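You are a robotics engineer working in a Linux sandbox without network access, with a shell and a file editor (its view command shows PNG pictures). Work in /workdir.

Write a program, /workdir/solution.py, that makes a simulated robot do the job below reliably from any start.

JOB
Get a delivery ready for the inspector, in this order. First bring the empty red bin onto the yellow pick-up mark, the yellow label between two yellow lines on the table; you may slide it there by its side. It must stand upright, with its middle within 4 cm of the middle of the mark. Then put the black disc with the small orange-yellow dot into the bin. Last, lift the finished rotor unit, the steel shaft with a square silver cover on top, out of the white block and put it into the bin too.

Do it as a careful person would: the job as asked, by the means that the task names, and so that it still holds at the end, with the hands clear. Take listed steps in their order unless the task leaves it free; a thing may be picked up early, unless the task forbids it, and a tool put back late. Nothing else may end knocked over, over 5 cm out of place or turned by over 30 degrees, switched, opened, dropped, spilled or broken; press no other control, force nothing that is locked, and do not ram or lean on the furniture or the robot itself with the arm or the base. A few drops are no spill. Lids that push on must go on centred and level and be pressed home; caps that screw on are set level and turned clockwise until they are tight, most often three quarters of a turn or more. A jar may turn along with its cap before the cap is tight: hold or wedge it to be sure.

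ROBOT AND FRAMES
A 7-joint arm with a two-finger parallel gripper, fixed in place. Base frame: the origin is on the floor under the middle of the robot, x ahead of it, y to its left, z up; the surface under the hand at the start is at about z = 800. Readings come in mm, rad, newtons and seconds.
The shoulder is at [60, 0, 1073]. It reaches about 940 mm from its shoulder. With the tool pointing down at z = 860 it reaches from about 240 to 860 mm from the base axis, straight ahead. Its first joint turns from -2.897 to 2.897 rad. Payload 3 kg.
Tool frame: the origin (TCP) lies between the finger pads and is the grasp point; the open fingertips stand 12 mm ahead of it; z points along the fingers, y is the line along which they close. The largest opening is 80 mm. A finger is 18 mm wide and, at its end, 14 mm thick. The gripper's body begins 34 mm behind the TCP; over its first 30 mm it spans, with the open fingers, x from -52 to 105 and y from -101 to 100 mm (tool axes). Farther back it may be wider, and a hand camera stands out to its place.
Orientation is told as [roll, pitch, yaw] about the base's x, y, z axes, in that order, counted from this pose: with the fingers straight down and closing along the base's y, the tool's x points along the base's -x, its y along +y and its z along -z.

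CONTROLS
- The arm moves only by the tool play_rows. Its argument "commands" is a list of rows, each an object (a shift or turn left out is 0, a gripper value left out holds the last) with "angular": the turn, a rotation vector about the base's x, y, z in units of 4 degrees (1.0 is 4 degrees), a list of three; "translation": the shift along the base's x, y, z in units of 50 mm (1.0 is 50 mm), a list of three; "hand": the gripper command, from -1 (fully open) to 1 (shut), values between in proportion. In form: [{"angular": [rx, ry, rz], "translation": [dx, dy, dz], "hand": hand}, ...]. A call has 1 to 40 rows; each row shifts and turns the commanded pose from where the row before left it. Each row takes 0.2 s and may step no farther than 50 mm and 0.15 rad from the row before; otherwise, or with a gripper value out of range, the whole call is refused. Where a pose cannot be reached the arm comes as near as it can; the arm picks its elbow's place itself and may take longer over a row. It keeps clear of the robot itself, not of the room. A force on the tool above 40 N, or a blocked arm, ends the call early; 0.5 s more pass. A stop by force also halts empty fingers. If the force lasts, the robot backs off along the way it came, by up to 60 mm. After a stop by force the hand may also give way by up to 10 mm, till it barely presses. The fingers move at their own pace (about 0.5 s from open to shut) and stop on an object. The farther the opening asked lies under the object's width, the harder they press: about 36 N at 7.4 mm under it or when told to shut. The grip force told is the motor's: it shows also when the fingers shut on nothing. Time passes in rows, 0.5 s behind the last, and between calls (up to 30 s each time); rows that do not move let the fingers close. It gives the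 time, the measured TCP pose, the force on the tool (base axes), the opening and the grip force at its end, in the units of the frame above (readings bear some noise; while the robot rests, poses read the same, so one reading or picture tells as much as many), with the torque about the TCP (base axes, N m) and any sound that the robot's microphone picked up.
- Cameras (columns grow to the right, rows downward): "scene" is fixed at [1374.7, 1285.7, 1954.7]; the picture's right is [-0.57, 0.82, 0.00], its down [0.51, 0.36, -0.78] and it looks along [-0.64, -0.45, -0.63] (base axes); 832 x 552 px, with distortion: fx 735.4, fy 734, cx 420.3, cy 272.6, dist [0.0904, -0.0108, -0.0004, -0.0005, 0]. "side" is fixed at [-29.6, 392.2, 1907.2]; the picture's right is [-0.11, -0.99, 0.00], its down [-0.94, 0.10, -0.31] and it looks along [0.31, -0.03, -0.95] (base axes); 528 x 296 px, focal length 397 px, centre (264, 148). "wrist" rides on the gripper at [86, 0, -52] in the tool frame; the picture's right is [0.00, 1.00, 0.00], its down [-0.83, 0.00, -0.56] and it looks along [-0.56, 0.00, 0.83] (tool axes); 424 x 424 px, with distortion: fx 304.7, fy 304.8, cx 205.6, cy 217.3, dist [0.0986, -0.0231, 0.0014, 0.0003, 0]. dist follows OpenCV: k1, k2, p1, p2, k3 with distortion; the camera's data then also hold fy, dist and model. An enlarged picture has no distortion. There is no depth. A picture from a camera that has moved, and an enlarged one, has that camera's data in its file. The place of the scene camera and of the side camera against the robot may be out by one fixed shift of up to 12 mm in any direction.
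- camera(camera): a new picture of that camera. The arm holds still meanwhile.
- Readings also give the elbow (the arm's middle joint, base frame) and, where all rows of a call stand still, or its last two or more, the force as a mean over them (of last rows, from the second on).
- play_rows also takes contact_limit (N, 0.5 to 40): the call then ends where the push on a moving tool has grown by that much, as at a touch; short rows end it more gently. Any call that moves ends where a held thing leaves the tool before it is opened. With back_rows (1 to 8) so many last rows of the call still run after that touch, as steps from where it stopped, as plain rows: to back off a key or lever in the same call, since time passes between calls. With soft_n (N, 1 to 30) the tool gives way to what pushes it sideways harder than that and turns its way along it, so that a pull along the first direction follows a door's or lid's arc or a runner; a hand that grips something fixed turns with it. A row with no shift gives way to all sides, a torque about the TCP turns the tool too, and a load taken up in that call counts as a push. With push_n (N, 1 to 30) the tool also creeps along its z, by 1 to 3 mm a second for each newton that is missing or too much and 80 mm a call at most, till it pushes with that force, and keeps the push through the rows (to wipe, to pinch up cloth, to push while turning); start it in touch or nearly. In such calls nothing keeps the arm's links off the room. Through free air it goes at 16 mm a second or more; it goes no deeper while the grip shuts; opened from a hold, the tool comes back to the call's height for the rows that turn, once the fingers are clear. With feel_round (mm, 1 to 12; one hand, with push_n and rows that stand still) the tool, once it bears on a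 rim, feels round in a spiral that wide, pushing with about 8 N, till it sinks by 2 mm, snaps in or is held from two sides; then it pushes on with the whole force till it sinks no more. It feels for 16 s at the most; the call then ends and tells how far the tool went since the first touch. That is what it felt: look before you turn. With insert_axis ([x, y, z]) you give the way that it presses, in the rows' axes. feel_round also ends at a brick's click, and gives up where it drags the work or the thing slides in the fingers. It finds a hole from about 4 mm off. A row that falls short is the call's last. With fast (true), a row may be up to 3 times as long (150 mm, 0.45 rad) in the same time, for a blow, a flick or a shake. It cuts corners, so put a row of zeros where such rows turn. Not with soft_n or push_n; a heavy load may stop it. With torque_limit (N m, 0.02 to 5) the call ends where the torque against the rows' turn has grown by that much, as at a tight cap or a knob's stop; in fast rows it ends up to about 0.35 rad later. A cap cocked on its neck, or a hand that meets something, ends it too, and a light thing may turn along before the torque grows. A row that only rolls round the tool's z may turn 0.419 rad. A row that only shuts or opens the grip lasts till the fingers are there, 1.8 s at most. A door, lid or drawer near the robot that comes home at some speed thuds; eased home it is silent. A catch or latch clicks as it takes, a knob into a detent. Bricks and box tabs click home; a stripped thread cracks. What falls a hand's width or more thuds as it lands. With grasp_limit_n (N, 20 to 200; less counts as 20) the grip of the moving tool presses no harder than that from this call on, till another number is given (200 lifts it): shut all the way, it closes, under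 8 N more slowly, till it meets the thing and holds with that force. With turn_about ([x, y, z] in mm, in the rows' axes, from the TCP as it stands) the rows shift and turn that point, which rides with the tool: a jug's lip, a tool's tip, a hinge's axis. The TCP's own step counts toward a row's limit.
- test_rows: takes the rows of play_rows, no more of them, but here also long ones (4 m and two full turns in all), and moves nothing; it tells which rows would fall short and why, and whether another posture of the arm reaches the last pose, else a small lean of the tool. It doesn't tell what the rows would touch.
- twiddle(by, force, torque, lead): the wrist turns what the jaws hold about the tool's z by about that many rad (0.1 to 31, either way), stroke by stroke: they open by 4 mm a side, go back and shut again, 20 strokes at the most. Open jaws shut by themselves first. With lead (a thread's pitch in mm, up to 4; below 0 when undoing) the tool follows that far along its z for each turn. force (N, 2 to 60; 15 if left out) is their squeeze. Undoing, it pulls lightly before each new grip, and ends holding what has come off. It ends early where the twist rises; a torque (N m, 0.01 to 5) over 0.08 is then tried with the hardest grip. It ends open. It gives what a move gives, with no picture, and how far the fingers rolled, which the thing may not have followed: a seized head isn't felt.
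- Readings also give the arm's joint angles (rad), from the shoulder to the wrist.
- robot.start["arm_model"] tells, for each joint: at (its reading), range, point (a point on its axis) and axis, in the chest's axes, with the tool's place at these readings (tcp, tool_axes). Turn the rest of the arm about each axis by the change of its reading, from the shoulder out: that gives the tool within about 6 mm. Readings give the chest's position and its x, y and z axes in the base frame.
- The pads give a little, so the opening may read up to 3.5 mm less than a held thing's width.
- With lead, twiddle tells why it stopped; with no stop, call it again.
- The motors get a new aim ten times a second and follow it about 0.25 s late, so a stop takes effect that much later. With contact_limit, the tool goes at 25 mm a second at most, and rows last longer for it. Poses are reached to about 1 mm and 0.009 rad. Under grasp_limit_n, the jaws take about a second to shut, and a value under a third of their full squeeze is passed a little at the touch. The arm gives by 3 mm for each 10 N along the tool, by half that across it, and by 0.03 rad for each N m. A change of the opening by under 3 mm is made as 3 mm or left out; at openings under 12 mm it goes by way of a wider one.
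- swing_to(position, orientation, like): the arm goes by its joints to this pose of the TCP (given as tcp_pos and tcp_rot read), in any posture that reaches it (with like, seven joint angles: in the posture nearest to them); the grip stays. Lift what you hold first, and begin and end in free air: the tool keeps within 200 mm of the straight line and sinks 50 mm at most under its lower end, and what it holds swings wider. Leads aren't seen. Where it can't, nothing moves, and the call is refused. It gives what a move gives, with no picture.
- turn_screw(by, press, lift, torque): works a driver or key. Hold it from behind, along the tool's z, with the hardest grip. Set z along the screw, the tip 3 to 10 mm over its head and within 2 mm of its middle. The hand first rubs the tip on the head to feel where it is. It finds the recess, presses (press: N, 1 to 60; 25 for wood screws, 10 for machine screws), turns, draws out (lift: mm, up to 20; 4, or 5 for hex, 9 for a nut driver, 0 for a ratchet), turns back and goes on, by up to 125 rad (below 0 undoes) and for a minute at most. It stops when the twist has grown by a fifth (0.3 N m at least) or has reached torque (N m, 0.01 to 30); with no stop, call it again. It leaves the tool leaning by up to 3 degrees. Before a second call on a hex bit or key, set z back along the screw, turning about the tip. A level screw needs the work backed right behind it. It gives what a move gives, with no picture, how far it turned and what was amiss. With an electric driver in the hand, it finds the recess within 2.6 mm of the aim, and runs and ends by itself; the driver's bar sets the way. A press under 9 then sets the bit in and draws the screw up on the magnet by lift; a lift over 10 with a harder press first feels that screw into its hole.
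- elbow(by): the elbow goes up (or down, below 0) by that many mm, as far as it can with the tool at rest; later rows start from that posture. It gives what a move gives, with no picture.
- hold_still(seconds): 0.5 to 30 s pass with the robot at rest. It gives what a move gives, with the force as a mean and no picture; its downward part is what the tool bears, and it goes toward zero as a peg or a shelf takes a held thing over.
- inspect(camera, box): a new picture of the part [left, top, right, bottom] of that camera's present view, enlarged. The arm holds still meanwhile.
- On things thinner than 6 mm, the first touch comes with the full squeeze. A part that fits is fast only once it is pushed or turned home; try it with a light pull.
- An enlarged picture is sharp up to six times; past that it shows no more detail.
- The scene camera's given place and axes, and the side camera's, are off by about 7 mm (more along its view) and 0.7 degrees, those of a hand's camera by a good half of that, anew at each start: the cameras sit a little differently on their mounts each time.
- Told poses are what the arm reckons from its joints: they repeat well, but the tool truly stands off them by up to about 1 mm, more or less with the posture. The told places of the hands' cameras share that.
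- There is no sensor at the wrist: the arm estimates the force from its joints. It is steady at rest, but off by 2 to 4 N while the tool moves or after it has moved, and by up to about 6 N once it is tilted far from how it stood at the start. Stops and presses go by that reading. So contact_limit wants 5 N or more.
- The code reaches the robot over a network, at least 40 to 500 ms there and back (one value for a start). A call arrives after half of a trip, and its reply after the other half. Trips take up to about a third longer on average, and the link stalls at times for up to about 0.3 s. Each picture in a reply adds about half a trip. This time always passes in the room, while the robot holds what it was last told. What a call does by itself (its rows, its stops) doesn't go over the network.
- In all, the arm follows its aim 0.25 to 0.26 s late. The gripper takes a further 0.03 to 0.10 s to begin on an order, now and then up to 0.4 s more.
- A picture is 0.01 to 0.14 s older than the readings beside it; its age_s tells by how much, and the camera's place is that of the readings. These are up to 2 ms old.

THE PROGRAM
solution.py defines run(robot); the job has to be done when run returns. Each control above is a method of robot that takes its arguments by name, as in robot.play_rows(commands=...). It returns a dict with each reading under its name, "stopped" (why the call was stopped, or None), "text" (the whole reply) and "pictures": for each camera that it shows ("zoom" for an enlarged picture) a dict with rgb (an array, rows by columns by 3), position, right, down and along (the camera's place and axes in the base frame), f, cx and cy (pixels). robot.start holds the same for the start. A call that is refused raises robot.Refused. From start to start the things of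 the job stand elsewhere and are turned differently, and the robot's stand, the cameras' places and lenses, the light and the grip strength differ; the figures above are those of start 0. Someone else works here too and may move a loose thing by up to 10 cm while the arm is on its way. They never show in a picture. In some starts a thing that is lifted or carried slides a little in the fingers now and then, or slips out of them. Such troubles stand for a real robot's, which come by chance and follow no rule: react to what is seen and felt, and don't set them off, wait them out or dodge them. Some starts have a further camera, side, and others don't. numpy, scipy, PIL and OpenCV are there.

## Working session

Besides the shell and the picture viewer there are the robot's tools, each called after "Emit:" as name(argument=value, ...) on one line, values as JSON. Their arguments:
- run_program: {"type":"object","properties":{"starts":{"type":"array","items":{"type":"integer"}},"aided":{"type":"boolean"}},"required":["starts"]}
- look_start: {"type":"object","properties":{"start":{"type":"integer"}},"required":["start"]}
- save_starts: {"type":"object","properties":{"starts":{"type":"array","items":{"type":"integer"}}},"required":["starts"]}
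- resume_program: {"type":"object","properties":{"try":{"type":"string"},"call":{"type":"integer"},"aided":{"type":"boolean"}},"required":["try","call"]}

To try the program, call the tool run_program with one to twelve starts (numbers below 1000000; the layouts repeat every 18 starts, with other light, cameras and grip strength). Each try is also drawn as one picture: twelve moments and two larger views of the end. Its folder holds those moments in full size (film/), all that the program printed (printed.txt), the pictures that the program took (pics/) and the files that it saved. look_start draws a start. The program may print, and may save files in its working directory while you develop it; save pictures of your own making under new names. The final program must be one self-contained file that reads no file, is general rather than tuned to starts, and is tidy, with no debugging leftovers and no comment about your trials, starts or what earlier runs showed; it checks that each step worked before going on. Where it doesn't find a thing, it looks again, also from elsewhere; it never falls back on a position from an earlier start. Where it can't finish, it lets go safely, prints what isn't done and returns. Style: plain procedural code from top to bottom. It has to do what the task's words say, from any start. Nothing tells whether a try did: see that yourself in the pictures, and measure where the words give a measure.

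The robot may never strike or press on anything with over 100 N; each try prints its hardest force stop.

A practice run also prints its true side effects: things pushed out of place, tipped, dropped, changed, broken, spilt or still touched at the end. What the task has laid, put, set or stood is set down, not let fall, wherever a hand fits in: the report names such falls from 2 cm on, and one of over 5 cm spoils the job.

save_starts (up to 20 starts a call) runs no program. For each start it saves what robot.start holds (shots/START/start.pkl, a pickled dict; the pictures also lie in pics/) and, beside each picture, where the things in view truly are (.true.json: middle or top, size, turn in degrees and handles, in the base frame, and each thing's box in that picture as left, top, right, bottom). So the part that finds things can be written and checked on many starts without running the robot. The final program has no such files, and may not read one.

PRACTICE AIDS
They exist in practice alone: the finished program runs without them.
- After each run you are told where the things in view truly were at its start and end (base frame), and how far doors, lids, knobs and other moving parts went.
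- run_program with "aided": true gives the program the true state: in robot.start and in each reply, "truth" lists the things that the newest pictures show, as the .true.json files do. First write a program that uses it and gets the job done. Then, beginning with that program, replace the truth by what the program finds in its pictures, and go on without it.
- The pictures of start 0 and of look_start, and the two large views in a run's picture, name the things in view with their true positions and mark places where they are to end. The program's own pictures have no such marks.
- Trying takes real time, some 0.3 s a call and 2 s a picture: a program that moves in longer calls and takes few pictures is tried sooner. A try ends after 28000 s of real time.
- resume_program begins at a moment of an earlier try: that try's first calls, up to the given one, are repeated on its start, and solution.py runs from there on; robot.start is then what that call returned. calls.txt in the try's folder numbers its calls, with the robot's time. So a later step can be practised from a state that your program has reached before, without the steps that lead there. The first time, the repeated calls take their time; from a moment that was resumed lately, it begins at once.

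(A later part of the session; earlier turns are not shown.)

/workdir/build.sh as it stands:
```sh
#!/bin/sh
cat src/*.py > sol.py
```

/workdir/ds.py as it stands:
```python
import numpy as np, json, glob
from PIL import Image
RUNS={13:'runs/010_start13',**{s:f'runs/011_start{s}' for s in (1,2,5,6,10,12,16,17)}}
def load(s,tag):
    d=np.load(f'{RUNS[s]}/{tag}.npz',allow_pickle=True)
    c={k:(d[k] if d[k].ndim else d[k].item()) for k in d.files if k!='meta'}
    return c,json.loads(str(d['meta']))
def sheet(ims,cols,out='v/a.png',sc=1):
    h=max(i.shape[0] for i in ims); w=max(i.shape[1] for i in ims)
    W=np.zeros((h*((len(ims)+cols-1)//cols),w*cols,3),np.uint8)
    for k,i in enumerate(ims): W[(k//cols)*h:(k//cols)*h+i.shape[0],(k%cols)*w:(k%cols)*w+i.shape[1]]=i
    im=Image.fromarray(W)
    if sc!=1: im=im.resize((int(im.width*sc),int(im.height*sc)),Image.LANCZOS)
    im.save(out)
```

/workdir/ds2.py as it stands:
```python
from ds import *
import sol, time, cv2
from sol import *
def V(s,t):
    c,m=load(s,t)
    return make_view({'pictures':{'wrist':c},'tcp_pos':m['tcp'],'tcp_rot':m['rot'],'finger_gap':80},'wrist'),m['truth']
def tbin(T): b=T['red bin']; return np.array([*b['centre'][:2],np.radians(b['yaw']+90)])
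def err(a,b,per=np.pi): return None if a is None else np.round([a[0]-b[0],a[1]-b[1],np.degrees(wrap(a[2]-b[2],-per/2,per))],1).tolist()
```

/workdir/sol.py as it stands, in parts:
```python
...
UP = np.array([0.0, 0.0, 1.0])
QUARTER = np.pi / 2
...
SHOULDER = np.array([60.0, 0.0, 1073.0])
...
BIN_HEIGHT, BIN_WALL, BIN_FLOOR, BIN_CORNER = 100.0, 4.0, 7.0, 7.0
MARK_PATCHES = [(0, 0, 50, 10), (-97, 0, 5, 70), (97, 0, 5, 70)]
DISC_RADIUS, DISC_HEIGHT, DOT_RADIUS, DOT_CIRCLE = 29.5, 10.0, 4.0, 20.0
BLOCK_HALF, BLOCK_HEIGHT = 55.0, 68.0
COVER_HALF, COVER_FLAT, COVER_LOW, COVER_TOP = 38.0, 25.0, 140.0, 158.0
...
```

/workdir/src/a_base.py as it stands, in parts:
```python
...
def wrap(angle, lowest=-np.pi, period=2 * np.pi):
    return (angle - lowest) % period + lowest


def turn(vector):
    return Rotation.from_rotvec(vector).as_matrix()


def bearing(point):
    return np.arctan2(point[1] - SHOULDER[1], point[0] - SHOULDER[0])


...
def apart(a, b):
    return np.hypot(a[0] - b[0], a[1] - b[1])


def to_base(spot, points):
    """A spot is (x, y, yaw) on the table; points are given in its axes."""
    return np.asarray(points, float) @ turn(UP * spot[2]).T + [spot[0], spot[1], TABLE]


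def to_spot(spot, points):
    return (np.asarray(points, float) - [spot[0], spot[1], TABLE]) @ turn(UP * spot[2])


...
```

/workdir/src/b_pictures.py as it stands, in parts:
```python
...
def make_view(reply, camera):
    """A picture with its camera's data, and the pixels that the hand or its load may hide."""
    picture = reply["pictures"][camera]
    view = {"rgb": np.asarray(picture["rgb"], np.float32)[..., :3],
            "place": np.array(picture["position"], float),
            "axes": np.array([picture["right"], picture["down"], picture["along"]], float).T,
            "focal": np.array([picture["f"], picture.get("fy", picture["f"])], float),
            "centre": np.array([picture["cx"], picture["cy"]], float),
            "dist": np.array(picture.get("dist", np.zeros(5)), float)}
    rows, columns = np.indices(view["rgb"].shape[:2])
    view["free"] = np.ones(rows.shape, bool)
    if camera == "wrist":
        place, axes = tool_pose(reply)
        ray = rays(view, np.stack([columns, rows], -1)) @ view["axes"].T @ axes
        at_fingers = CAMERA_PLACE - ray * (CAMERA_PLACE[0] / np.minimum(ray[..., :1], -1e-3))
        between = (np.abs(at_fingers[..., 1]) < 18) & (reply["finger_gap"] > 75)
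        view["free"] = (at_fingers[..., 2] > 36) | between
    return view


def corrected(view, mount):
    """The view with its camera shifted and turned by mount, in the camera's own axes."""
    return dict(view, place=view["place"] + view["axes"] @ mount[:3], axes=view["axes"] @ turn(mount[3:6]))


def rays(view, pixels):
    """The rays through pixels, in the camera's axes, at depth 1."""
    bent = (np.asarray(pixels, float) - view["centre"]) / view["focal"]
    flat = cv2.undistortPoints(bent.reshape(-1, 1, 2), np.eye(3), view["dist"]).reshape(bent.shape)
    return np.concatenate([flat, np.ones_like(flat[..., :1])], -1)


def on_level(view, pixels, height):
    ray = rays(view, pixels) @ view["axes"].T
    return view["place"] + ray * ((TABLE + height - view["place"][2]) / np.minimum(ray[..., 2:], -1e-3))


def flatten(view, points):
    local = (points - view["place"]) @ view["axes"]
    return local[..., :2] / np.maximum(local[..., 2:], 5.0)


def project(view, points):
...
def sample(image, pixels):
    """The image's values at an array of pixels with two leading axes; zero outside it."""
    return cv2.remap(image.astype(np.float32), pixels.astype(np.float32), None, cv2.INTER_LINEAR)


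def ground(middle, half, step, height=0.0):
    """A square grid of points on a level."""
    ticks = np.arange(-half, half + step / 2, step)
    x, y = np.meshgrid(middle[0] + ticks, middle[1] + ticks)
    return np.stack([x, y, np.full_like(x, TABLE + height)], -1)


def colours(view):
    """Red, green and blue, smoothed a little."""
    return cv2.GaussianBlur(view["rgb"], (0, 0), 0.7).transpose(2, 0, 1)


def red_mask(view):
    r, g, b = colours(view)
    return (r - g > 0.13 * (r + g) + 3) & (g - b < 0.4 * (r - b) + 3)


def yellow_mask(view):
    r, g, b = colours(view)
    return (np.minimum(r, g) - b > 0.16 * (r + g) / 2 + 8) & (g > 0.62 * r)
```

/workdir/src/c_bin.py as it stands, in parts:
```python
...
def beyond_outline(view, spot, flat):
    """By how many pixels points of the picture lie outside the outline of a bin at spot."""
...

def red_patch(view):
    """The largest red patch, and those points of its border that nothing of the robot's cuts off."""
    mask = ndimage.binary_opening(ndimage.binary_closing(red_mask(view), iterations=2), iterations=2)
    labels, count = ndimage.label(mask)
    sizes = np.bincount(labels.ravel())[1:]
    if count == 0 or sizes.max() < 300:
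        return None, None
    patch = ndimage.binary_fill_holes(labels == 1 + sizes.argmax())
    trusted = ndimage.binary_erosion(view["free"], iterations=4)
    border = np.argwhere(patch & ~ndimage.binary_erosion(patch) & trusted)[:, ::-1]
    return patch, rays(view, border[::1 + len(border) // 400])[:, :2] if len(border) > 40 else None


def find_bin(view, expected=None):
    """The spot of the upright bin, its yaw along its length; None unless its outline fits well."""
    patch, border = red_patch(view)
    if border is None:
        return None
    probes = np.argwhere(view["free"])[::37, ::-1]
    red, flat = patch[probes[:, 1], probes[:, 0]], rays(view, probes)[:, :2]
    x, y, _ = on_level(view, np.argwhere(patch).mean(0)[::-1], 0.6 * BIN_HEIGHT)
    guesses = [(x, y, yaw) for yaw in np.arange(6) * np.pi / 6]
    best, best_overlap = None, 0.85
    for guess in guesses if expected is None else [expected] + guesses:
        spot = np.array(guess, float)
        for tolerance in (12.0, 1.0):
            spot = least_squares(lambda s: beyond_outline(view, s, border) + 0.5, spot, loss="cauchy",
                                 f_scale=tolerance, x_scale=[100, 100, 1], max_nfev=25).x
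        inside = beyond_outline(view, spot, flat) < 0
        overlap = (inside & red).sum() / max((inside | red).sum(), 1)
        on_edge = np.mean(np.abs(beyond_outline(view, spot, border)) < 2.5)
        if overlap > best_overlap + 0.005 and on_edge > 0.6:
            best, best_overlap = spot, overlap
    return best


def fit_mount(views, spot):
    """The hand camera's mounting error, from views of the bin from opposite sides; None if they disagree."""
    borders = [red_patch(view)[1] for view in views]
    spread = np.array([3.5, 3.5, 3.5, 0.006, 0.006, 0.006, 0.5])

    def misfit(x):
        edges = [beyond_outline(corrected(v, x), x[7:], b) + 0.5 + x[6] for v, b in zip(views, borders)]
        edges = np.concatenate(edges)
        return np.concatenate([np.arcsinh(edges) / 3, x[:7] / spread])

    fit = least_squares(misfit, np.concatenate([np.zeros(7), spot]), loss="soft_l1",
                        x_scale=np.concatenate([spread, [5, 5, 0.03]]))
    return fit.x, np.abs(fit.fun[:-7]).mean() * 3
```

View /workdir/v/a.png

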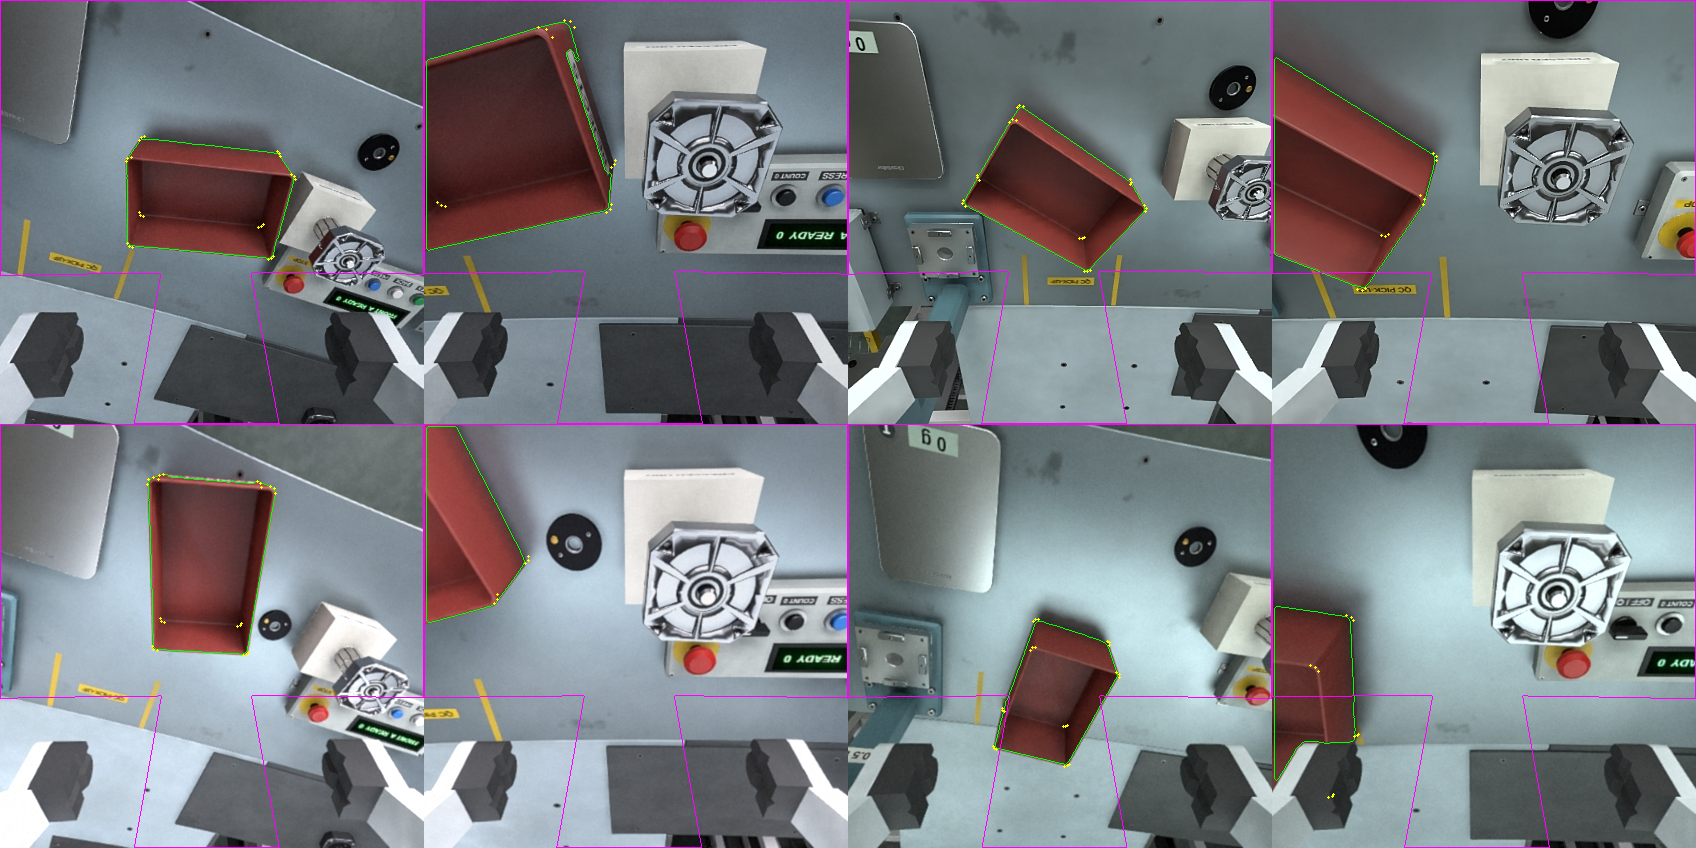

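```bash
cd /workdir && python - <<'EOF'
import re
s=open('src/c_bin.py').read()
a=s.index('def red_patch'); b=s.index('def fit_mount')
s=s[:a]+'''def red_patch(view):
    """The largest red patch, and the rays along its border where nothing cuts into it."""
    mask = ndimage.binary_opening(ndimage.binary_closing(red_mask(view), iterations=2), iterations=2)
    labels, count = ndimage.label(mask)
    sizes = np.bincount(labels.ravel())[1:]
    if count == 0 or sizes.max() < 300:
        return np.zeros_like(mask), None
    patch = ndimage.binary_fill_holes(labels == 1 + sizes.argmax())
    hull = cv2.convexHull(np.argwhere(patch)[:, ::-1].astype(np.int32))
    filled = cv2.fillConvexPoly(np.zeros(patch.shape, np.uint8), hull, 1)
    outer = ~ndimage.binary_erosion(filled, iterations=4) & ndimage.binary_erosion(view["free"], iterations=5)
    border = np.argwhere(patch & ~ndimage.binary_erosion(patch) & outer)[:, ::-1]
    return patch, rays(view, border[::1 + len(border) // 400])[:, :2] if len(border) > 40 else None


def find_bin(view, expected=None):
    """The spot of the upright bin, its yaw along its length; None unless its outline fits well."""
    patch, border = red_patch(view)
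    if border is None:
        return None
    probes = np.argwhere(view["free"])[::37, ::-1]
    red, flat = patch[probes[:, 1], probes[:, 0]], rays(view, probes)[:, :2]
    middle = on_level(view, np.argwhere(patch).mean(0)[::-1], 0.6 * BIN_HEIGHT)
    slack = 6 * view["focal"][0] / np.linalg.norm(middle - view["place"])
    guesses = [(middle[0], middle[1], yaw) for yaw in np.arange(6) * np.pi / 6]
    best, best_overlap = None, 0.8
    for guess in guesses if expected is None else [expected] + guesses:
        spot = np.array(guess, float)
        for scale in (3 * slack, slack / 3):
            spot = least_squares(lambda s: beyond_outline(view, s, border) + 1, spot, loss="cauchy",
                                 f_scale=scale, x_scale=[100, 100, 1], max_nfev=25).x
        inside = beyond_outline(view, spot, flat) < 0
        overlap = (inside & red).sum() / max((inside | red).sum(), 1)
        if overlap > best_overlap + 0.02 and np.mean(np.abs(beyond_outline(view, spot, border)) < slack) > 0.8:
            best, best_overlap = spot, overlap
    return best


'''+s[b:]
open('src/c_bin.py','w').write(s)
s=open('src/b_pictures.py').read()
s=s.replace('< 18) & (reply["finger_gap"] > 75)','< 24) & (reply["finger_gap"] > 75)').replace('view["free"] = (at_fingers[..., 2] > 36) | between','view["free"] = (at_fingers[..., 2] > (26 if reply["finger_gap"] > 75 else 42)) | between')
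open('src/b_pictures.py','w').write(s)
EOF
cat > src/d_things.py <<'EOF'
# ---------------------------------------------------------------- finding the other things

def correlate(image, kernel):
    return cv2.filter2D(image.astype(np.float32), -1, kernel.astype(np.float32), borderType=cv2.BORDER_CONSTANT)


def kernel_axes(half, step, yaw=0.0):
    """The two coordinates, in axes turned by yaw, of the cells of a square kernel."""
    ticks = np.arange(-(half // step), half // step + 1) * step
    x, y = np.meshgrid(ticks, ticks)
    return x * np.cos(yaw) + y * np.sin(yaw), y * np.cos(yaw) - x * np.sin(yaw)


def peak(score):
    return np.unravel_index(np.argmax(score), score.shape)


def find_mark(views, near):
    """The spot of the mark, its y axis leading away from the robot. The bin may hide most of it."""
    spot = None
    for half, step, yaws in ((520, 4, np.arange(60) * np.pi / 60), (150, 1.5, np.arange(-8, 9) * 0.006)):
        grid = ground(near if spot is None else spot, half, step)
        seen, yellow, covered = np.zeros((3,) + grid.shape[:2])
        for view in views:
            pixels, red = project(view, grid), ndimage.binary_dilation(red_patch(view)[0], iterations=2)
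            seen += sample(view["free"] & ~red, pixels)
            yellow += sample(yellow_mask(view) & view["free"] & ~red, pixels)
            covered = np.maximum(covered, sample(red, pixels))
        yellow = yellow / np.maximum(seen, 1)
        plain = np.where(seen > 0.5, 1 - yellow, 0.3 * (1 - covered))
        best = -np.inf
        for yaw in yaws + (0 if spot is None else spot[2]):
            u, v = kernel_axes(135, step, yaw)
            outside = np.min([np.maximum(np.abs(u - x) - a, np.abs(v - y) - b) for x, y, a, b in MARK_PATCHES], 0)
            paint = np.clip(0.5 - outside / step, 0, 1)
            margin = (outside > 4) & (outside < 22)
            score = (correlate(yellow, paint - margin) - correlate(plain, 0.5 * paint)) * step ** 2
            if score.max() > best:
                best, found = score.max(), np.array([*grid[peak(score)][:2], yaw])
        spot = found
    spot[2] = wrap(spot[2], bearing(spot) - np.pi, np.pi)
    return spot if best > 600 else None


def find_disc(view, near, half, height=0.0):
    """The middle of the black disc with the orange dot that lies on a level, or None."""
    step = 1.5
    grid = ground(near, half + 45, step, height + 0.65 * DISC_HEIGHT)
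    pixels = project(view, grid)
    r, g, b = (sample(channel, pixels) for channel in view["rgb"].transpose(2, 0, 1))
    seen = sample(view["free"], pixels)
    light = np.log(np.maximum(r, np.maximum(g, b)) + 12) * seen
    u, v = kernel_axes(45, step)
    distance = np.hypot(u, v)
    face = (distance > 11) & (distance < DISC_RADIUS)
    around = (distance > DISC_RADIUS) & (distance < DISC_RADIUS + 7)
    contrast = (correlate(light, around) / np.maximum(correlate(seen, around), 1)
                - correlate(light, face) / np.maximum(correlate(seen, face), 1))
    contrast[correlate(seen, face) < 0.97 * face.sum()] = 0
    orange = cv2.GaussianBlur(np.minimum(r - b, 2.5 * (g - b)), (0, 0), 1.0)
    tint = correlate(np.abs(r - b), face) / face.sum()
    dot = cv2.dilate(orange, (np.abs(distance - DOT_CIRCLE) < DOT_RADIUS).astype(np.uint8))
    score = contrast * (contrast == ndimage.maximum_filter(contrast, 25)) * (dot > 22) * (dot > 2.5 * tint)
    DEBUG.update(disc=(score.max().round(2), dot[peak(score)].round(), tint[peak(score)].round()))
    return grid[peak(score)] if score.max() > 0.55 else None


def outline_match(view, grid, step, corners, yaws):
    """For each cell of a level grid, how well edges follow a polygon there, and at which yaw."""
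    pixels = project(view, grid)
    image = cv2.GaussianBlur(sample(np.log(view["rgb"] + 25), pixels), (0, 0), max(0.7, 1 / step))
    image = np.dstack([image.mean(2), 3 * (image[..., 0] - image[..., 2])])
    slope = (np.gradient(image, axis=1) + 1j * np.gradient(image, axis=0)) / step
    edges = (slope ** 2).sum(2) / ((np.abs(slope) ** 2).sum(2) + 0.012 ** 2)
    edges *= ndimage.binary_erosion(sample(view["free"], pixels) > 0.99, iterations=3)
    corners = np.array([complex(*corner) for corner in corners])
    scores = []
    for yaw in yaws:
        u, v = kernel_axes(np.abs(corners).max() + 8, step, yaw)
        kernel = np.zeros(u.shape, complex)
        for start, side in zip(corners, np.roll(corners, -1) - corners):
            local = (u + 1j * v - start) * abs(side) / side
            weight = np.exp(-(local.imag / max(step, 1.5)) ** 2) * (local.real > 0) * (local.real < abs(side))
            kernel -= weight * (side / abs(side) * np.exp(1j * yaw)) ** 2
        scores.append((correlate(edges.real, kernel.real) + correlate(edges.imag, kernel.imag)) / np.abs(kernel).sum())
    return np.max(scores, 0), np.asarray(yaws)[np.argmax(scores, 0)]


def find_unit(view, near, half):
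    """The spots of the block and of the cover of the unit that stands in it, or None."""
    step = 2.5 if half > 150 else 1.0
    yaws = np.arange(24) * QUARTER / 24
    square = [(x * BLOCK_HALF, y * BLOCK_HALF) for x, y in ((1, 1), (-1, 1), (-1, -1), (1, -1))]
    octagon = [turn(UP * k * QUARTER)[:2, :2] @ [COVER_HALF, y] for k in range(4) for y in (-COVER_FLAT, COVER_FLAT)]
    grid = ground(near, half + 85, step)
    block, block_yaw = outline_match(view, grid + UP * BLOCK_HEIGHT, step, square, yaws)
    cover, cover_yaw = outline_match(view, grid + UP * COVER_TOP, step, octagon, yaws)
    play = 2 * int(8 / step) + 1
    at_cover = peak(cover + ndimage.maximum_filter(block, play))
    at_block = peak(block * (np.linalg.norm(grid - grid[at_cover], axis=2) < 12))
    DEBUG.update(unit=(block[at_block].round(2), cover[at_cover].round(2)))
    if block[at_block] < 0.0 or cover[at_cover] < 0.0:
        return None
    return np.array([*grid[at_block][:2], block_yaw[at_block]]), np.array([*grid[at_cover][:2], cover_yaw[at_cover]])


DEBUG = {}
EOF
./build.sh
cat > t3.py <<'EOF'
from ds2 import *
import pickle
M={}
for s in sorted(RUNS):
    vs=[V(s,t) for t in 'AC']; T=vs[0][1]
    sp=[find_bin(v) for v,_ in vs]
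    x,res=fit_mount([v for v,_ in vs],sp[0]); M[s]=x
    W={t:corrected(V(s,t)[0],x) for t in 'ABCDU'}; TT={t:V(s,t)[1] for t in 'ABCDU'}
    t0=time.time(); mk=find_mark([W['A'],W['C']],x[7:]); t1=time.time()
    m=T['yellow pick-up mark']
    print(s,'bin',err(x[7:],tbin(T)),res.round(2),'mark',err(mk,[*m['top'][:2],np.radians(m['yaw'])],2*np.pi),round(t1-t0,1))
    o=''
    for t in 'ABCDU':
        d=TT[t if t in 'DU' else 'D']['test disc']['centre']; v=W[t]
        f=find_disc(v,on_level(v,[212,200],0),450)
        o+=f" {t} {None if f is None else (f[:2]-d[:2]).round(1)} {'' if f is None else tuple(round(float(k),2) for k in sol.DEBUG['disc'])}"
    print('   disc',o)
    o=''
    for t in 'ABCDU':
        u=TT['U']['pressed rotor unit']['centre']; v=W[t]; u=[u[0],u[1],np.radians(m['yaw'])]
        f=find_unit(v,u if t=='U' else on_level(v,[212,200],100),60 if t=='U' else 380)
        o+=f" {t} {err(f[1],u,QUARTER)} {tuple(round(float(k),2) for k in sol.DEBUG['unit'])}"
    print('   unit',o,err(f[0],u,QUARTER))
pickle.dump(M,open('mounts.pkl','wb'))
EOF
time python t3.py
```

```text
1 bin [-0.3, 0.4, 0.2] 0.3 mark [-0.3, -0.1, 0.3] 0.6
   disc  A None  B [0.7 0.3] (1.38, 67.0, 6.0) C None  D [-0.8 -0.8] (1.46, 73.0, 5.0) U None 
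   unit  A [82.3, -346.8, -3.8] (0.33, 0.49) B [-1.8, -4.0, -3.8] (0.66, 0.58) C [122.0, -326.6, -3.8] (0.51, 0.43) D [-127.2, 103.9, 3.7] (0.27, 0.3) U [-1.0, 1.0, -3.8] (0.51, 0.64) [-1.0, 2.0, 0.0]
2 bin [-0.7, 1.8, -0.3] 0.35 mark [1.3, 1.3, 0.0] 0.6
   disc  A [-0.4  1. ] (1.26, 57.0, 5.0) B [0.8 0.7] (1.38, 56.0, 5.0) C [1.3 1.5] (1.13, 75.0, 6.0) D [2.1 1. ] (1.47, 70.0, 4.0) U None 
   unit  A [0.7, -0.4, -3.7] (0.47, 0.54) B [-5.3, -8.1, -7.5] (0.6, 0.45) C [8.6, -5.6, -3.7] (0.64, 0.51) D [-102.5, -75.4, -11.3] (0.28, 0.23) U [1.0, -1.0, -3.7] (0.57, 0.62) [1.0, 0.0, 0.0]
5 bin [-0.6, -0.0, -0.1] 0.23 mark [-0.1, 0.5, -0.3] 0.6
   disc  A [-0.6  3.1] (1.22, 64.0, 3.0) B [-0.4  2.7] (1.46, 61.0, 3.0) C None  D [-1.9  2.5] (1.43, 63.0, 2.0) U None 
   unit  A [426.4, -184.7, -15.0] (0.71, 0.07) B [-0.5, 0.7, -3.7] (0.68, 0.64) C [435.3, -190.4, 11.2] (0.85, 0.1) D [-2.4, -10.8, -3.7] (0.46, 0.35) U [1.0, 3.0, -3.7] (0.45, 0.63) [0.0, 2.0, 0.0]
6 bin [-0.6, -0.6, -0.4] 0.28 mark [-0.6, -0.1, 0.7] 0.6
   disc  A None  B [-1.5 -0.4] (1.5, 71.0, 3.0) C None  D [-1.2  0.4] (1.44, 81.0, 3.0) U None 
   unit  A [0.6, -2.7, -3.7] (0.45, 0.61) B [-1.4, -0.2, -3.7] (0.63, 0.56) C [7.4, -7.1, -3.7] (0.62, 0.39) D [-159.4, -42.8, 0.0] (0.25, 0.28) U [-1.0, -1.0, -3.7] (0.47, 0.63) [-1.0, -1.0, 0.0]
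10 bin [-1.4, 0.8, 0.0] 0.35 mark [-0.9, 3.3, 0.7] 0.6
   disc  A [-2.1 -1.9] (0.96, 88.0, 11.0) B [-0.5  1.5] (1.11, 86.0, 10.0) C [-1.2  1.2] (1.26, 67.0, 6.0) D [-1.7  0.7] (1.34, 78.0, 5.0) U [-0.1  1.4] (1.16, 103.0, 9.0)
   unit  A [-3.9, -2.4, 0.0] (0.46, 0.55) B [-9.5, -10.6, -15.0] (0.56, 0.45) C [192.5, -177.1, 15.0] (0.51, 0.47) D [-3.3, 4.6, -3.7] (0.62, 0.4) U [1.0, 1.0, -3.7] (0.49, 0.6) [0.0, 2.0, 0.0]
12 bin [-2.6, -2.6, -0.3] 0.3 mark [-2.1, -1.6, 0.3] 0.6
   disc  A None  B [ 0.4 -1.1] (1.26, 66.0, 4.0) C None  D [-2.1 -2.9] (1.47, 72.0, 4.0) U None 
   unit  A [372.5, -115.5, 0.0] (0.36, 0.39) B [-0.2, -4.7, 0.0] (0.68, 0.6) C [282.7, -60.6, 0.0] (0.52, 0.46) D [-141.8, -133.7, 0.0] (0.32, 0.29) U [-2.0, 0.0, -3.7] (0.49, 0.65) [-3.0, 1.0, 0.0]
13 bin [1.4, 0.7, 0.1] 0.29 mark [1.9, -1.8, 0.0] 0.6
   disc  A None  B [0.7 1.4] (1.37, 71.0, 4.0) C None  D [ 0.4 -0.1] (1.43, 84.0, 4.0) U None 
   unit  A [-36.3, -486.8, -3.8] (0.4, 0.33) B [-1.9, -4.8, -3.8] (0.59, 0.53) C [238.2, -322.4, 3.7] (0.48, 0.35) D [-173.1, 37.8, -15.0] (0.27, 0.27) U [-1.0, 1.0, -3.8] (0.47, 0.57) [0.0, 2.0, 0.0]
16 bin [1.9, 0.4, 0.0] 0.32 mark [3.4, 0.4, -0.0] 0.6
   disc  A [2.8 0.5] (1.16, 76.0, 6.0) B [2.3 0.5] (1.35, 69.0, 6.0) C [1.6 1.9] (1.23, 67.0, 5.0) D [-1.3 -0.8] (1.41, 74.0, 4.0) U None 
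   unit  A [376.9, -75.2, -3.7] (0.6, 0.54) B [1.5, -2.8, -3.7] (0.64, 0.55) C [309.3, -128.5, -11.3] (0.44, 0.39) D [-3.7, -1.5, 0.0] (0.6, 0.16) U [-2.0, 3.0, -3.7] (0.44, 0.64) [-1.0, 2.0, 0.0]
17 bin [0.7, -2.4, -0.1] 0.3 mark [0.2, -1.4, -0.7] 0.6
   disc  A [ 2.8 -1.1] (1.01, 74.0, 4.0) B [ 0.9 -0.5] (1.19, 68.0, 4.0) C [ 2.  -1.1] (1.2, 69.0, 4.0) D [-1.   0.7] (1.36, 91.0, 4.0) U [1.4 1.3] (1.25, 91.0, 4.0)
   unit  A [295.0, -198.3, 7.5] (0.49, 0.51) B [0.1, -0.2, -3.7] (0.58, 0.64) C [431.6, -276.2, -26.2] (0.85, 0.22) D [0.4, -2.5, 0.0] (0.63, 0.53) U [4.0, 2.0, -3.7] (0.49, 0.65) [4.0, 2.0, 0.0]
real	0m56.726s
user	0m54.626s
sys	0m2.086s
```

```bash
cd /workdir && cat > t4.py <<'EOF'
from ds2 import *
import pickle
M=pickle.load(open('mounts.pkl','rb')); ims=[]
for s,t in [(1,'U'),(5,'U'),(12,'U'),(10,'D'),(17,'D'),(2,'B'),(10,'B'),(2,'C'),(6,'A'),(17,'B')]:
    v=corrected(V(s,t)[0],M[s]); u=V(s,'U')[1]['pressed rotor unit']['centre']
    g=ground(u,70,0.5,158); im=sample(v['rgb'],project(v,g)).astype(np.uint8)[::-1].copy()
    for r in (10,20,30,40): cv2.line(im,(140+2*r,136),(140+2*r,144),(255,0,255))
    cv2.drawMarker(im,(140,140),(255,0,255),markerSize=8)
    ims.append(im)
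sheet(ims,5)
EOF
python t4.py && echo ok
```

```text
ok
```

View /workdir/v/a.png

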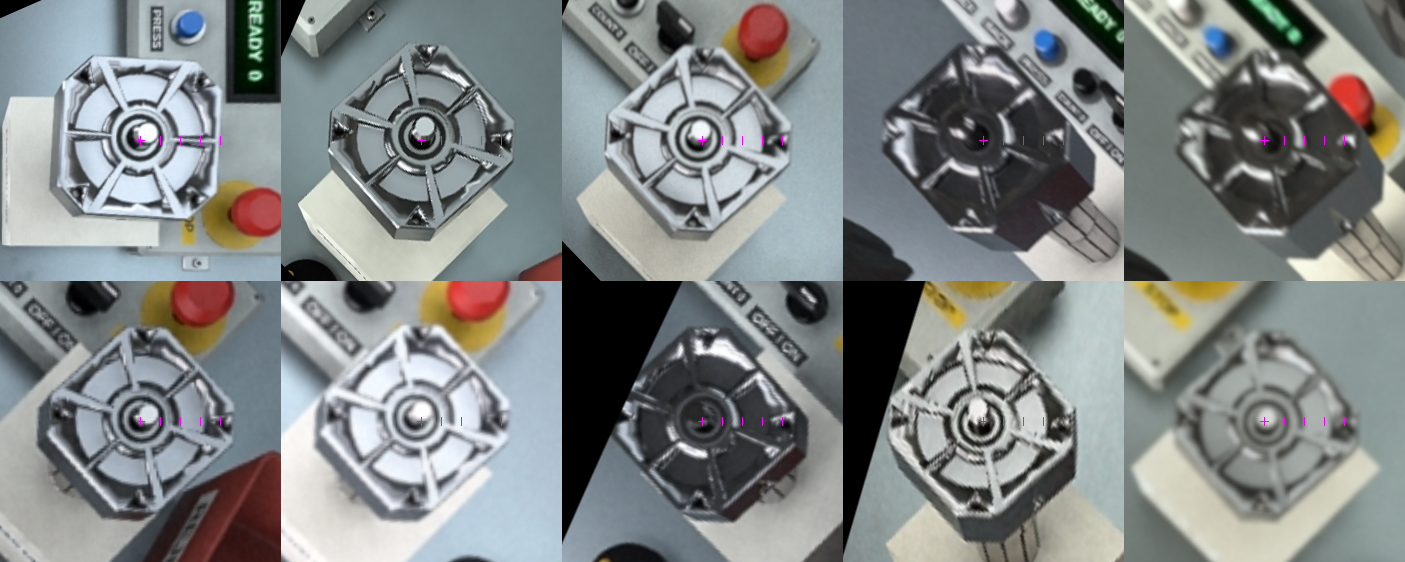

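```bash
cd /workdir && python - <<'EOF'
s=open('src/d_things.py').read()
a=s.index('def outline_match')
s=s[:a]+'''def edge_field(view, grid, step):
    """The edges on a level grid: their strength up to 1, with twice the angle of their normal as the phase."""
    pixels = project(view, grid)
    image = cv2.GaussianBlur(sample(np.log(view["rgb"] + 25), pixels), (0, 0), 0.8)
    image = np.dstack([image.mean(2), 3 * (image[..., 0] - image[..., 2])])
    slope = (np.gradient(image, axis=1) + 1j * np.gradient(image, axis=0)) / step
    edges = (slope ** 2).sum(2) / ((np.abs(slope) ** 2).sum(2) + 0.012 ** 2)
    return edges * ndimage.binary_erosion(sample(view["free"], pixels) > 0.99, iterations=3)


def edge_match(edges, kernel):
    return (correlate(edges.real, kernel.real) + correlate(edges.imag, kernel.imag)) / np.abs(kernel).sum()


def fit_outline(view, near, play, height, corners, period):
    """The best score and spot, within play of near, of a level polygon that repeats each period of yaw."""
    corners = np.array([complex(*corner) for corner in corners])
    size = np.abs(corners).max() + 6
    grid = ground(near, size + play, 1.0, height)
    edges, allowed = edge_field(view, grid, 1.0), np.linalg.norm(grid[..., :2] - near[:2], axis=2) <= play
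    best = -np.inf, None
    for yaw in np.arange(0, period, 0.06):
        u, v = kernel_axes(size, 1.0, yaw)
        kernel = np.zeros(u.shape, complex)
        for start, side in zip(corners, np.roll(corners, -1) - corners):
            local = (u + 1j * v - start) * abs(side) / side
            weight = np.exp(-(local.imag / 1.5) ** 2) * (local.real > 0) * (local.real < abs(side))
            kernel -= weight * (side / abs(side) * np.exp(1j * yaw)) ** 2
        score = edge_match(edges, kernel) * allowed
        if score.max() > best[0]:
            best = score.max(), np.array([*grid[peak(score)][:2], yaw])
    return best


def find_standing_unit(view, near, half):
    """The spots of the block and of the cover, known by its hub and ribs, of the unit in it; or None."""
    step = 1.5
    grid = ground(near, half + 35, step, COVER_TOP - 2)
    edges = edge_field(view, grid, step)
    u, v = kernel_axes(30, step)
    distance, rings = np.hypot(u, v), np.exp(2j * np.arctan2(v, u))
    wheel = np.minimum(edge_match(edges, rings * (np.abs(distance - 13) < 5)),
                       edge_match(edges, -rings * (np.abs(distance - 24) < 3.5)))
    square = [(x * BLOCK_HALF, y * BLOCK_HALF) for x, y in ((1, 1), (-1, 1), (-1, -1), (1, -1))]
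    octagon = [turn(UP * k * QUARTER)[:2, :2] @ [COVER_HALF, y] for k in range(4) for y in (-COVER_FLAT, COVER_FLAT)]
    DEBUG['unit']=[]
    for _ in range(3):
        hub = grid[peak(wheel)]
        cover_score, cover = fit_outline(view, hub, 4, COVER_TOP, octagon, QUARTER)
        block_score, block = fit_outline(view, hub, 14, BLOCK_HEIGHT, square, QUARTER)
        DEBUG['unit'].append((wheel.max(),cover_score,block_score,hub,cover,block))
        wheel[np.linalg.norm(grid - hub, axis=2) < 40] = 0
    return None


DEBUG = {}
'''
open('src/d_things.py','w').write(s)
EOF
./build.sh
cat > t3.py <<'EOF'
from ds2 import *
import pickle
M=pickle.load(open('mounts.pkl','rb')); F=[]
for s in sorted(RUNS):
    o=''
    for t in 'ABCDU':
        v=corrected(V(s,t)[0],M[s]); u=V(s,'U')[1]['pressed rotor unit']['centre']
        find_standing_unit(v,on_level(v,[212,200],150),330)
        for k,(w,c,b,h,cv,bl) in enumerate(sol.DEBUG['unit']):
            if apart(h,u)<15: o+=f" {t}{k} w{w:.2f} c{c:.2f} b{b:.2f} hub{(h[:2]-u[:2]).round()} cv{(cv[:2]-u[:2]).round()} |"
            else: F.append((round(float(w),2),round(float(c),2),round(float(b),2),s,t))
    print(s,o)
F.sort(reverse=True); print(F[:10]); F.sort(key=lambda f:-(2*f[0]+f[1]+f[2])); print(F[:10])
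EOF
time python t3.py
```

```text
1 
2 
5 
6 
10 
12 
13 
16 
17 
[(0.31, 0.21, 0.31, 17, 'U'), (0.31, 0.2, 0.37, 12, 'U'), (0.3, 0.22, 0.31, 16, 'B'), (0.3, 0.15, 0.29, 16, 'U'), (0.29, -0.0, 0.15, 17, 'A'), (0.28, 0.32, 0.48, 10, 'U'), (0.28, 0.2, 0.39, 2, 'U'), (0.28, 0.05, 0.3, 10, 'B'), (0.28, -0.0, 0.15, 1, 'A'), (0.27, 0.22, 0.35, 1, 'U')]
[(0.19, 0.14, 0.86, 5, 'C'), (0.28, 0.32, 0.48, 10, 'U'), (0.31, 0.2, 0.37, 12, 'U'), (0.28, 0.2, 0.39, 2, 'U'), (0.24, 0.16, 0.5, 1, 'B'), (0.31, 0.21, 0.31, 17, 'U'), (0.3, 0.22, 0.31, 16, 'B'), (0.27, 0.22, 0.35, 1, 'U'), (0.24, 0.2, 0.39, 2, 'U'), (0.2, 0.41, 0.25, 17, 'B')]
real	0m57.910s
user	0m57.196s
sys	0m0.689s
```

```bash
cd /workdir && cat > t4.py <<'EOF'
from ds2 import *
import pickle
M=pickle.load(open('mounts.pkl','rb'))
np.set_printoptions(linewidth=200,precision=2,suppress=True)
for s,t in [(1,'U'),(5,'U'),(10,'D'),(17,'D'),(2,'B'),(2,'C'),(6,'A'),(17,'B')]:
    v=corrected(V(s,t)[0],M[s]); u=V(s,'U')[1]['pressed rotor unit']['centre']
    g=ground(u,60,1.5,156); e=edge_field(v,g,1.5)
    a,b=kernel_axes(45,1.5); d=np.hypot(a,b); rings=np.exp(2j*np.arctan2(b,a))
    sc=edge_match(e,rings*(np.abs(d-13)<5)); c=peak(sc[34:47,34:47]); c=(c[0]+34,c[1]+34)
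    print(s,t,(g[c][:2]-u[:2]),np.array([edge_match(e,rings*(np.abs(d-r)<1.5))[c] for r in range(4,42,3)]))
EOF
python t4.py
```

```text
1 U [1.5 1.5] [-0.16  0.6   0.75  0.83  0.51  0.44  0.21 -0.26  0.02  0.44  0.27  0.35  0.43]
5 U [1.5 4.5] [0.16 0.49 0.7  0.8  0.48 0.33 0.18 0.   0.05 0.36 0.32 0.36 0.45]
10 D [-7.5  6. ] [-0.36 -0.1   0.43  0.41  0.48  0.29  0.18  0.1   0.02  0.14  0.22  0.22  0.28]
17 D [-3.  3.] [-0.2   0.16  0.46  0.41  0.39  0.18  0.2   0.09  0.11  0.15  0.03  0.24  0.26]
2 B [1.5 3. ] [ 0.04  0.62  0.69  0.81  0.4   0.34  0.21 -0.1   0.01  0.42  0.34  0.34  0.42]
2 C [1.5 1.5] [-0.12  0.27  0.6   0.54  0.53  0.22  0.16 -0.17 -0.1   0.32  0.16  0.29  0.35]
6 A [-3.   4.5] [ 0.33  0.06  0.61  0.57  0.63  0.38 -0.02  0.2   0.07  0.14  0.5   0.41  0.29]
17 B [0.  1.5] [ 0.58  0.56  0.63  0.66  0.41  0.31  0.19 -0.06  0.09  0.37  0.31  0.4   0.43]
```

```bash
cd /workdir && python - <<'EOF'
s=open('src/d_things.py').read()
s=s.replace('''    u, v = kernel_axes(30, step)
''','''    u, v = kernel_axes(42, step)
''').replace('''    wheel = np.minimum(edge_match(edges, rings * (np.abs(distance - 13) < 5)),
                       edge_match(edges, -rings * (np.abs(distance - 24) < 3.5)))
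''','''    wheel = np.minimum(edge_match(edges, rings * (np.abs(distance - 13) < 6)),
                       2 * edge_match(edges, rings * (np.abs(distance - 35) < 6)))
''')
open('src/d_things.py','w').write(s)
EOF
./build.sh; time python t3.py
```

```text
1  B0 w0.58 c0.59 b0.71 hub[2. 2.] cv[-1. -0.] | U0 w0.65 c0.64 b0.51 hub[1. 4.] cv[-1.  1.] |
2  A0 w0.55 c0.55 b0.52 hub[-0.  5.] cv[0. 2.] | B0 w0.57 c0.65 b0.54 hub[2. 3.] cv[2. 0.] | C1 w0.49 c0.54 b0.68 hub[0. 0.] cv[ 2. -0.] | U0 w0.62 c0.62 b0.56 hub[1. 3.] cv[ 1. -0.] |
5  A0 w0.52 c0.48 b0.44 hub[1. 4.] cv[3. 1.] | B1 w0.56 c0.65 b0.69 hub[-3.  1.] cv[-3.  2.] | D0 w0.33 c0.39 b0.48 hub[-2.  5.] cv[-4.  1.] | U0 w0.57 c0.64 b0.46 hub[-0.  6.] cv[0. 3.] |
6  A0 w0.59 c0.55 b0.48 hub[-4.  3.] cv[-2. -1.] | B1 w0.59 c0.61 b0.62 hub[1. 0.] cv[-1. -1.] | U0 w0.65 c0.61 b0.46 hub[-0.  4.] cv[-1.  0.] |
10  A1 w0.49 c0.55 b0.50 hub[-4.  5.] cv[-5.  2.] | B0 w0.62 c0.61 b0.50 hub[-1.  5.] cv[0. 1.] | D1 w0.40 c0.53 b0.62 hub[-8.  6.] cv[-5.  4.] | U0 w0.65 c0.60 b0.49 hub[-0.  6.] cv[0. 2.] |
12  B1 w0.56 c0.64 b0.71 hub[-1. -3.] cv[-2. -4.] | U0 w0.62 c0.66 b0.49 hub[-3.  3.] cv[-2. -0.] |
13  B1 w0.63 c0.61 b0.63 hub[ 1. -0.] cv[-0. -2.] | U0 w0.66 c0.58 b0.48 hub[2. 4.] cv[-0.  1.] |
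16  B1 w0.58 c0.62 b0.64 hub[1. 4.] cv[0. 0.] | U0 w0.65 c0.65 b0.44 hub[-1.  6.] cv[-1.  2.] |
17  B1 w0.50 c0.66 b0.58 hub[0. 2.] cv[ 1. -1.] | D0 w0.36 c0.63 b0.65 hub[-1.  3.] cv[ 0. -0.] | U0 w0.58 c0.66 b0.49 hub[4. 5.] cv[4. 2.] |
[(0.68, 0.26, 0.18, 16, 'B'), (0.65, 0.24, 0.29, 6, 'B'), (0.65, 0.22, 0.23, 12, 'B'), (0.64, 0.2, 0.2, 13, 'B'), (0.57, 0.33, 0.22, 2, 'C'), (0.57, 0.24, 0.27, 5, 'B'), (0.56, 0.4, 0.12, 12, 'A'), (0.56, 0.18, 0.2, 1, 'B'), (0.55, 0.29, 0.13, 10, 'A'), (0.55, 0.28, 0.28, 17, 'B')]
[(0.65, 0.24, 0.29, 6, 'B'), (0.68, 0.26, 0.18, 16, 'B'), (0.65, 0.22, 0.23, 12, 'B'), (0.57, 0.33, 0.22, 2, 'C'), (0.64, 0.2, 0.2, 13, 'B'), (0.55, 0.28, 0.28, 17, 'B'), (0.57, 0.24, 0.27, 5, 'B'), (0.56, 0.4, 0.12, 12, 'A'), (0.49, 0.39, 0.23, 1, 'C'), (0.51, 0.25, 0.3, 10, 'C')]
real	0m57.320s
user	0m56.809s
sys	0m0.675s
```

```bash
cd /workdir && python - <<'EOF'
s=open('src/d_things.py').read()
a=s.index("    DEBUG['unit']=[]")
s=s[:a]+'''    for _ in range(4):
        if wheel.max() < 0.25:
            break
        hub = grid[peak(wheel)]
        cover_score, cover = fit_outline(view, hub, 7, COVER_TOP, octagon, QUARTER)
        block_score, block = fit_outline(view, hub, 16, BLOCK_HEIGHT, square, QUARTER)
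        if min(cover_score, block_score) > 0.33 and cover_score + block_score > 0.85:
            return block, cover
        wheel[np.linalg.norm(grid - hub, axis=2) < 40] = 0
    return None


def find_fixtures(views, bin_spot):
    """Points of the table on which every view shows coloured equipment: the press, lamps, the stop button."""
    grid = ground(SHOULDER, 1100, 10, 35)
    seen, coloured = np.zeros((2,) + grid.shape[:2])
    for view in views:
        r, g, b = colours(view)
        cool = (g + b - 2 * r) / (g + b + 2 * r + 60)
        mask = ndimage.binary_opening((cool > np.median(cool) + 0.08) | red_mask(view), iterations=2)
        pixels = project(view, grid)
        visible = (sample(view["free"], pixels) > 0.5) & (beyond_outline(view, bin_spot, flatten(view, grid)) > 8)
        seen += visible
        coloured += visible * (sample(ndimage.binary_dilation(mask, iterations=3), pixels) > 0.5)
    return grid[(seen > 0) & (coloured == seen)][:, :2]


'''
s=s.replace('''    DEBUG.update(disc=(score.max().round(2), dot[peak(score)].round(), tint[peak(score)].round()))
''','')
open('src/d_things.py','w').write(s)
EOF
./build.sh
cat > t4.py <<'EOF'
from ds2 import *
import pickle
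M=pickle.load(open('mounts.pkl','rb')); ims=[]
for s in sorted(RUNS):
    W=[corrected(V(s,t)[0],M[s]) for t in 'CAB']; T=V(s,'U')[1]; m=T['yellow pick-up mark']; ms=[*m['top'][:2],np.radians(m['yaw'])]
    P=find_fixtures(W,M[s][7:])
    gx,gy=np.meshgrid(np.arange(-800,500,2.5),np.arange(250,-600,-2.5)); g=to_base(ms,np.stack([gx,gy,0*gx+35],-1))
    im=np.zeros(gx.shape+(3,))
    for v in W[::-1]:
        px=project(v,g); ok=sample(v['free'],px)>0.99; im[ok]=sample(v['rgb'],px)[ok]
    im=im.astype(np.uint8)
    for x,y,_ in to_spot(ms,np.c_[P,np.zeros(len(P))]): cv2.circle(im,(int((x+800)/2.5),int((250-y)/2.5)),1,(255,0,255),-1)
    ims.append(im)
sheet(ims,3)
EOF
python t4.py && echo ok
```

```text
ok
```

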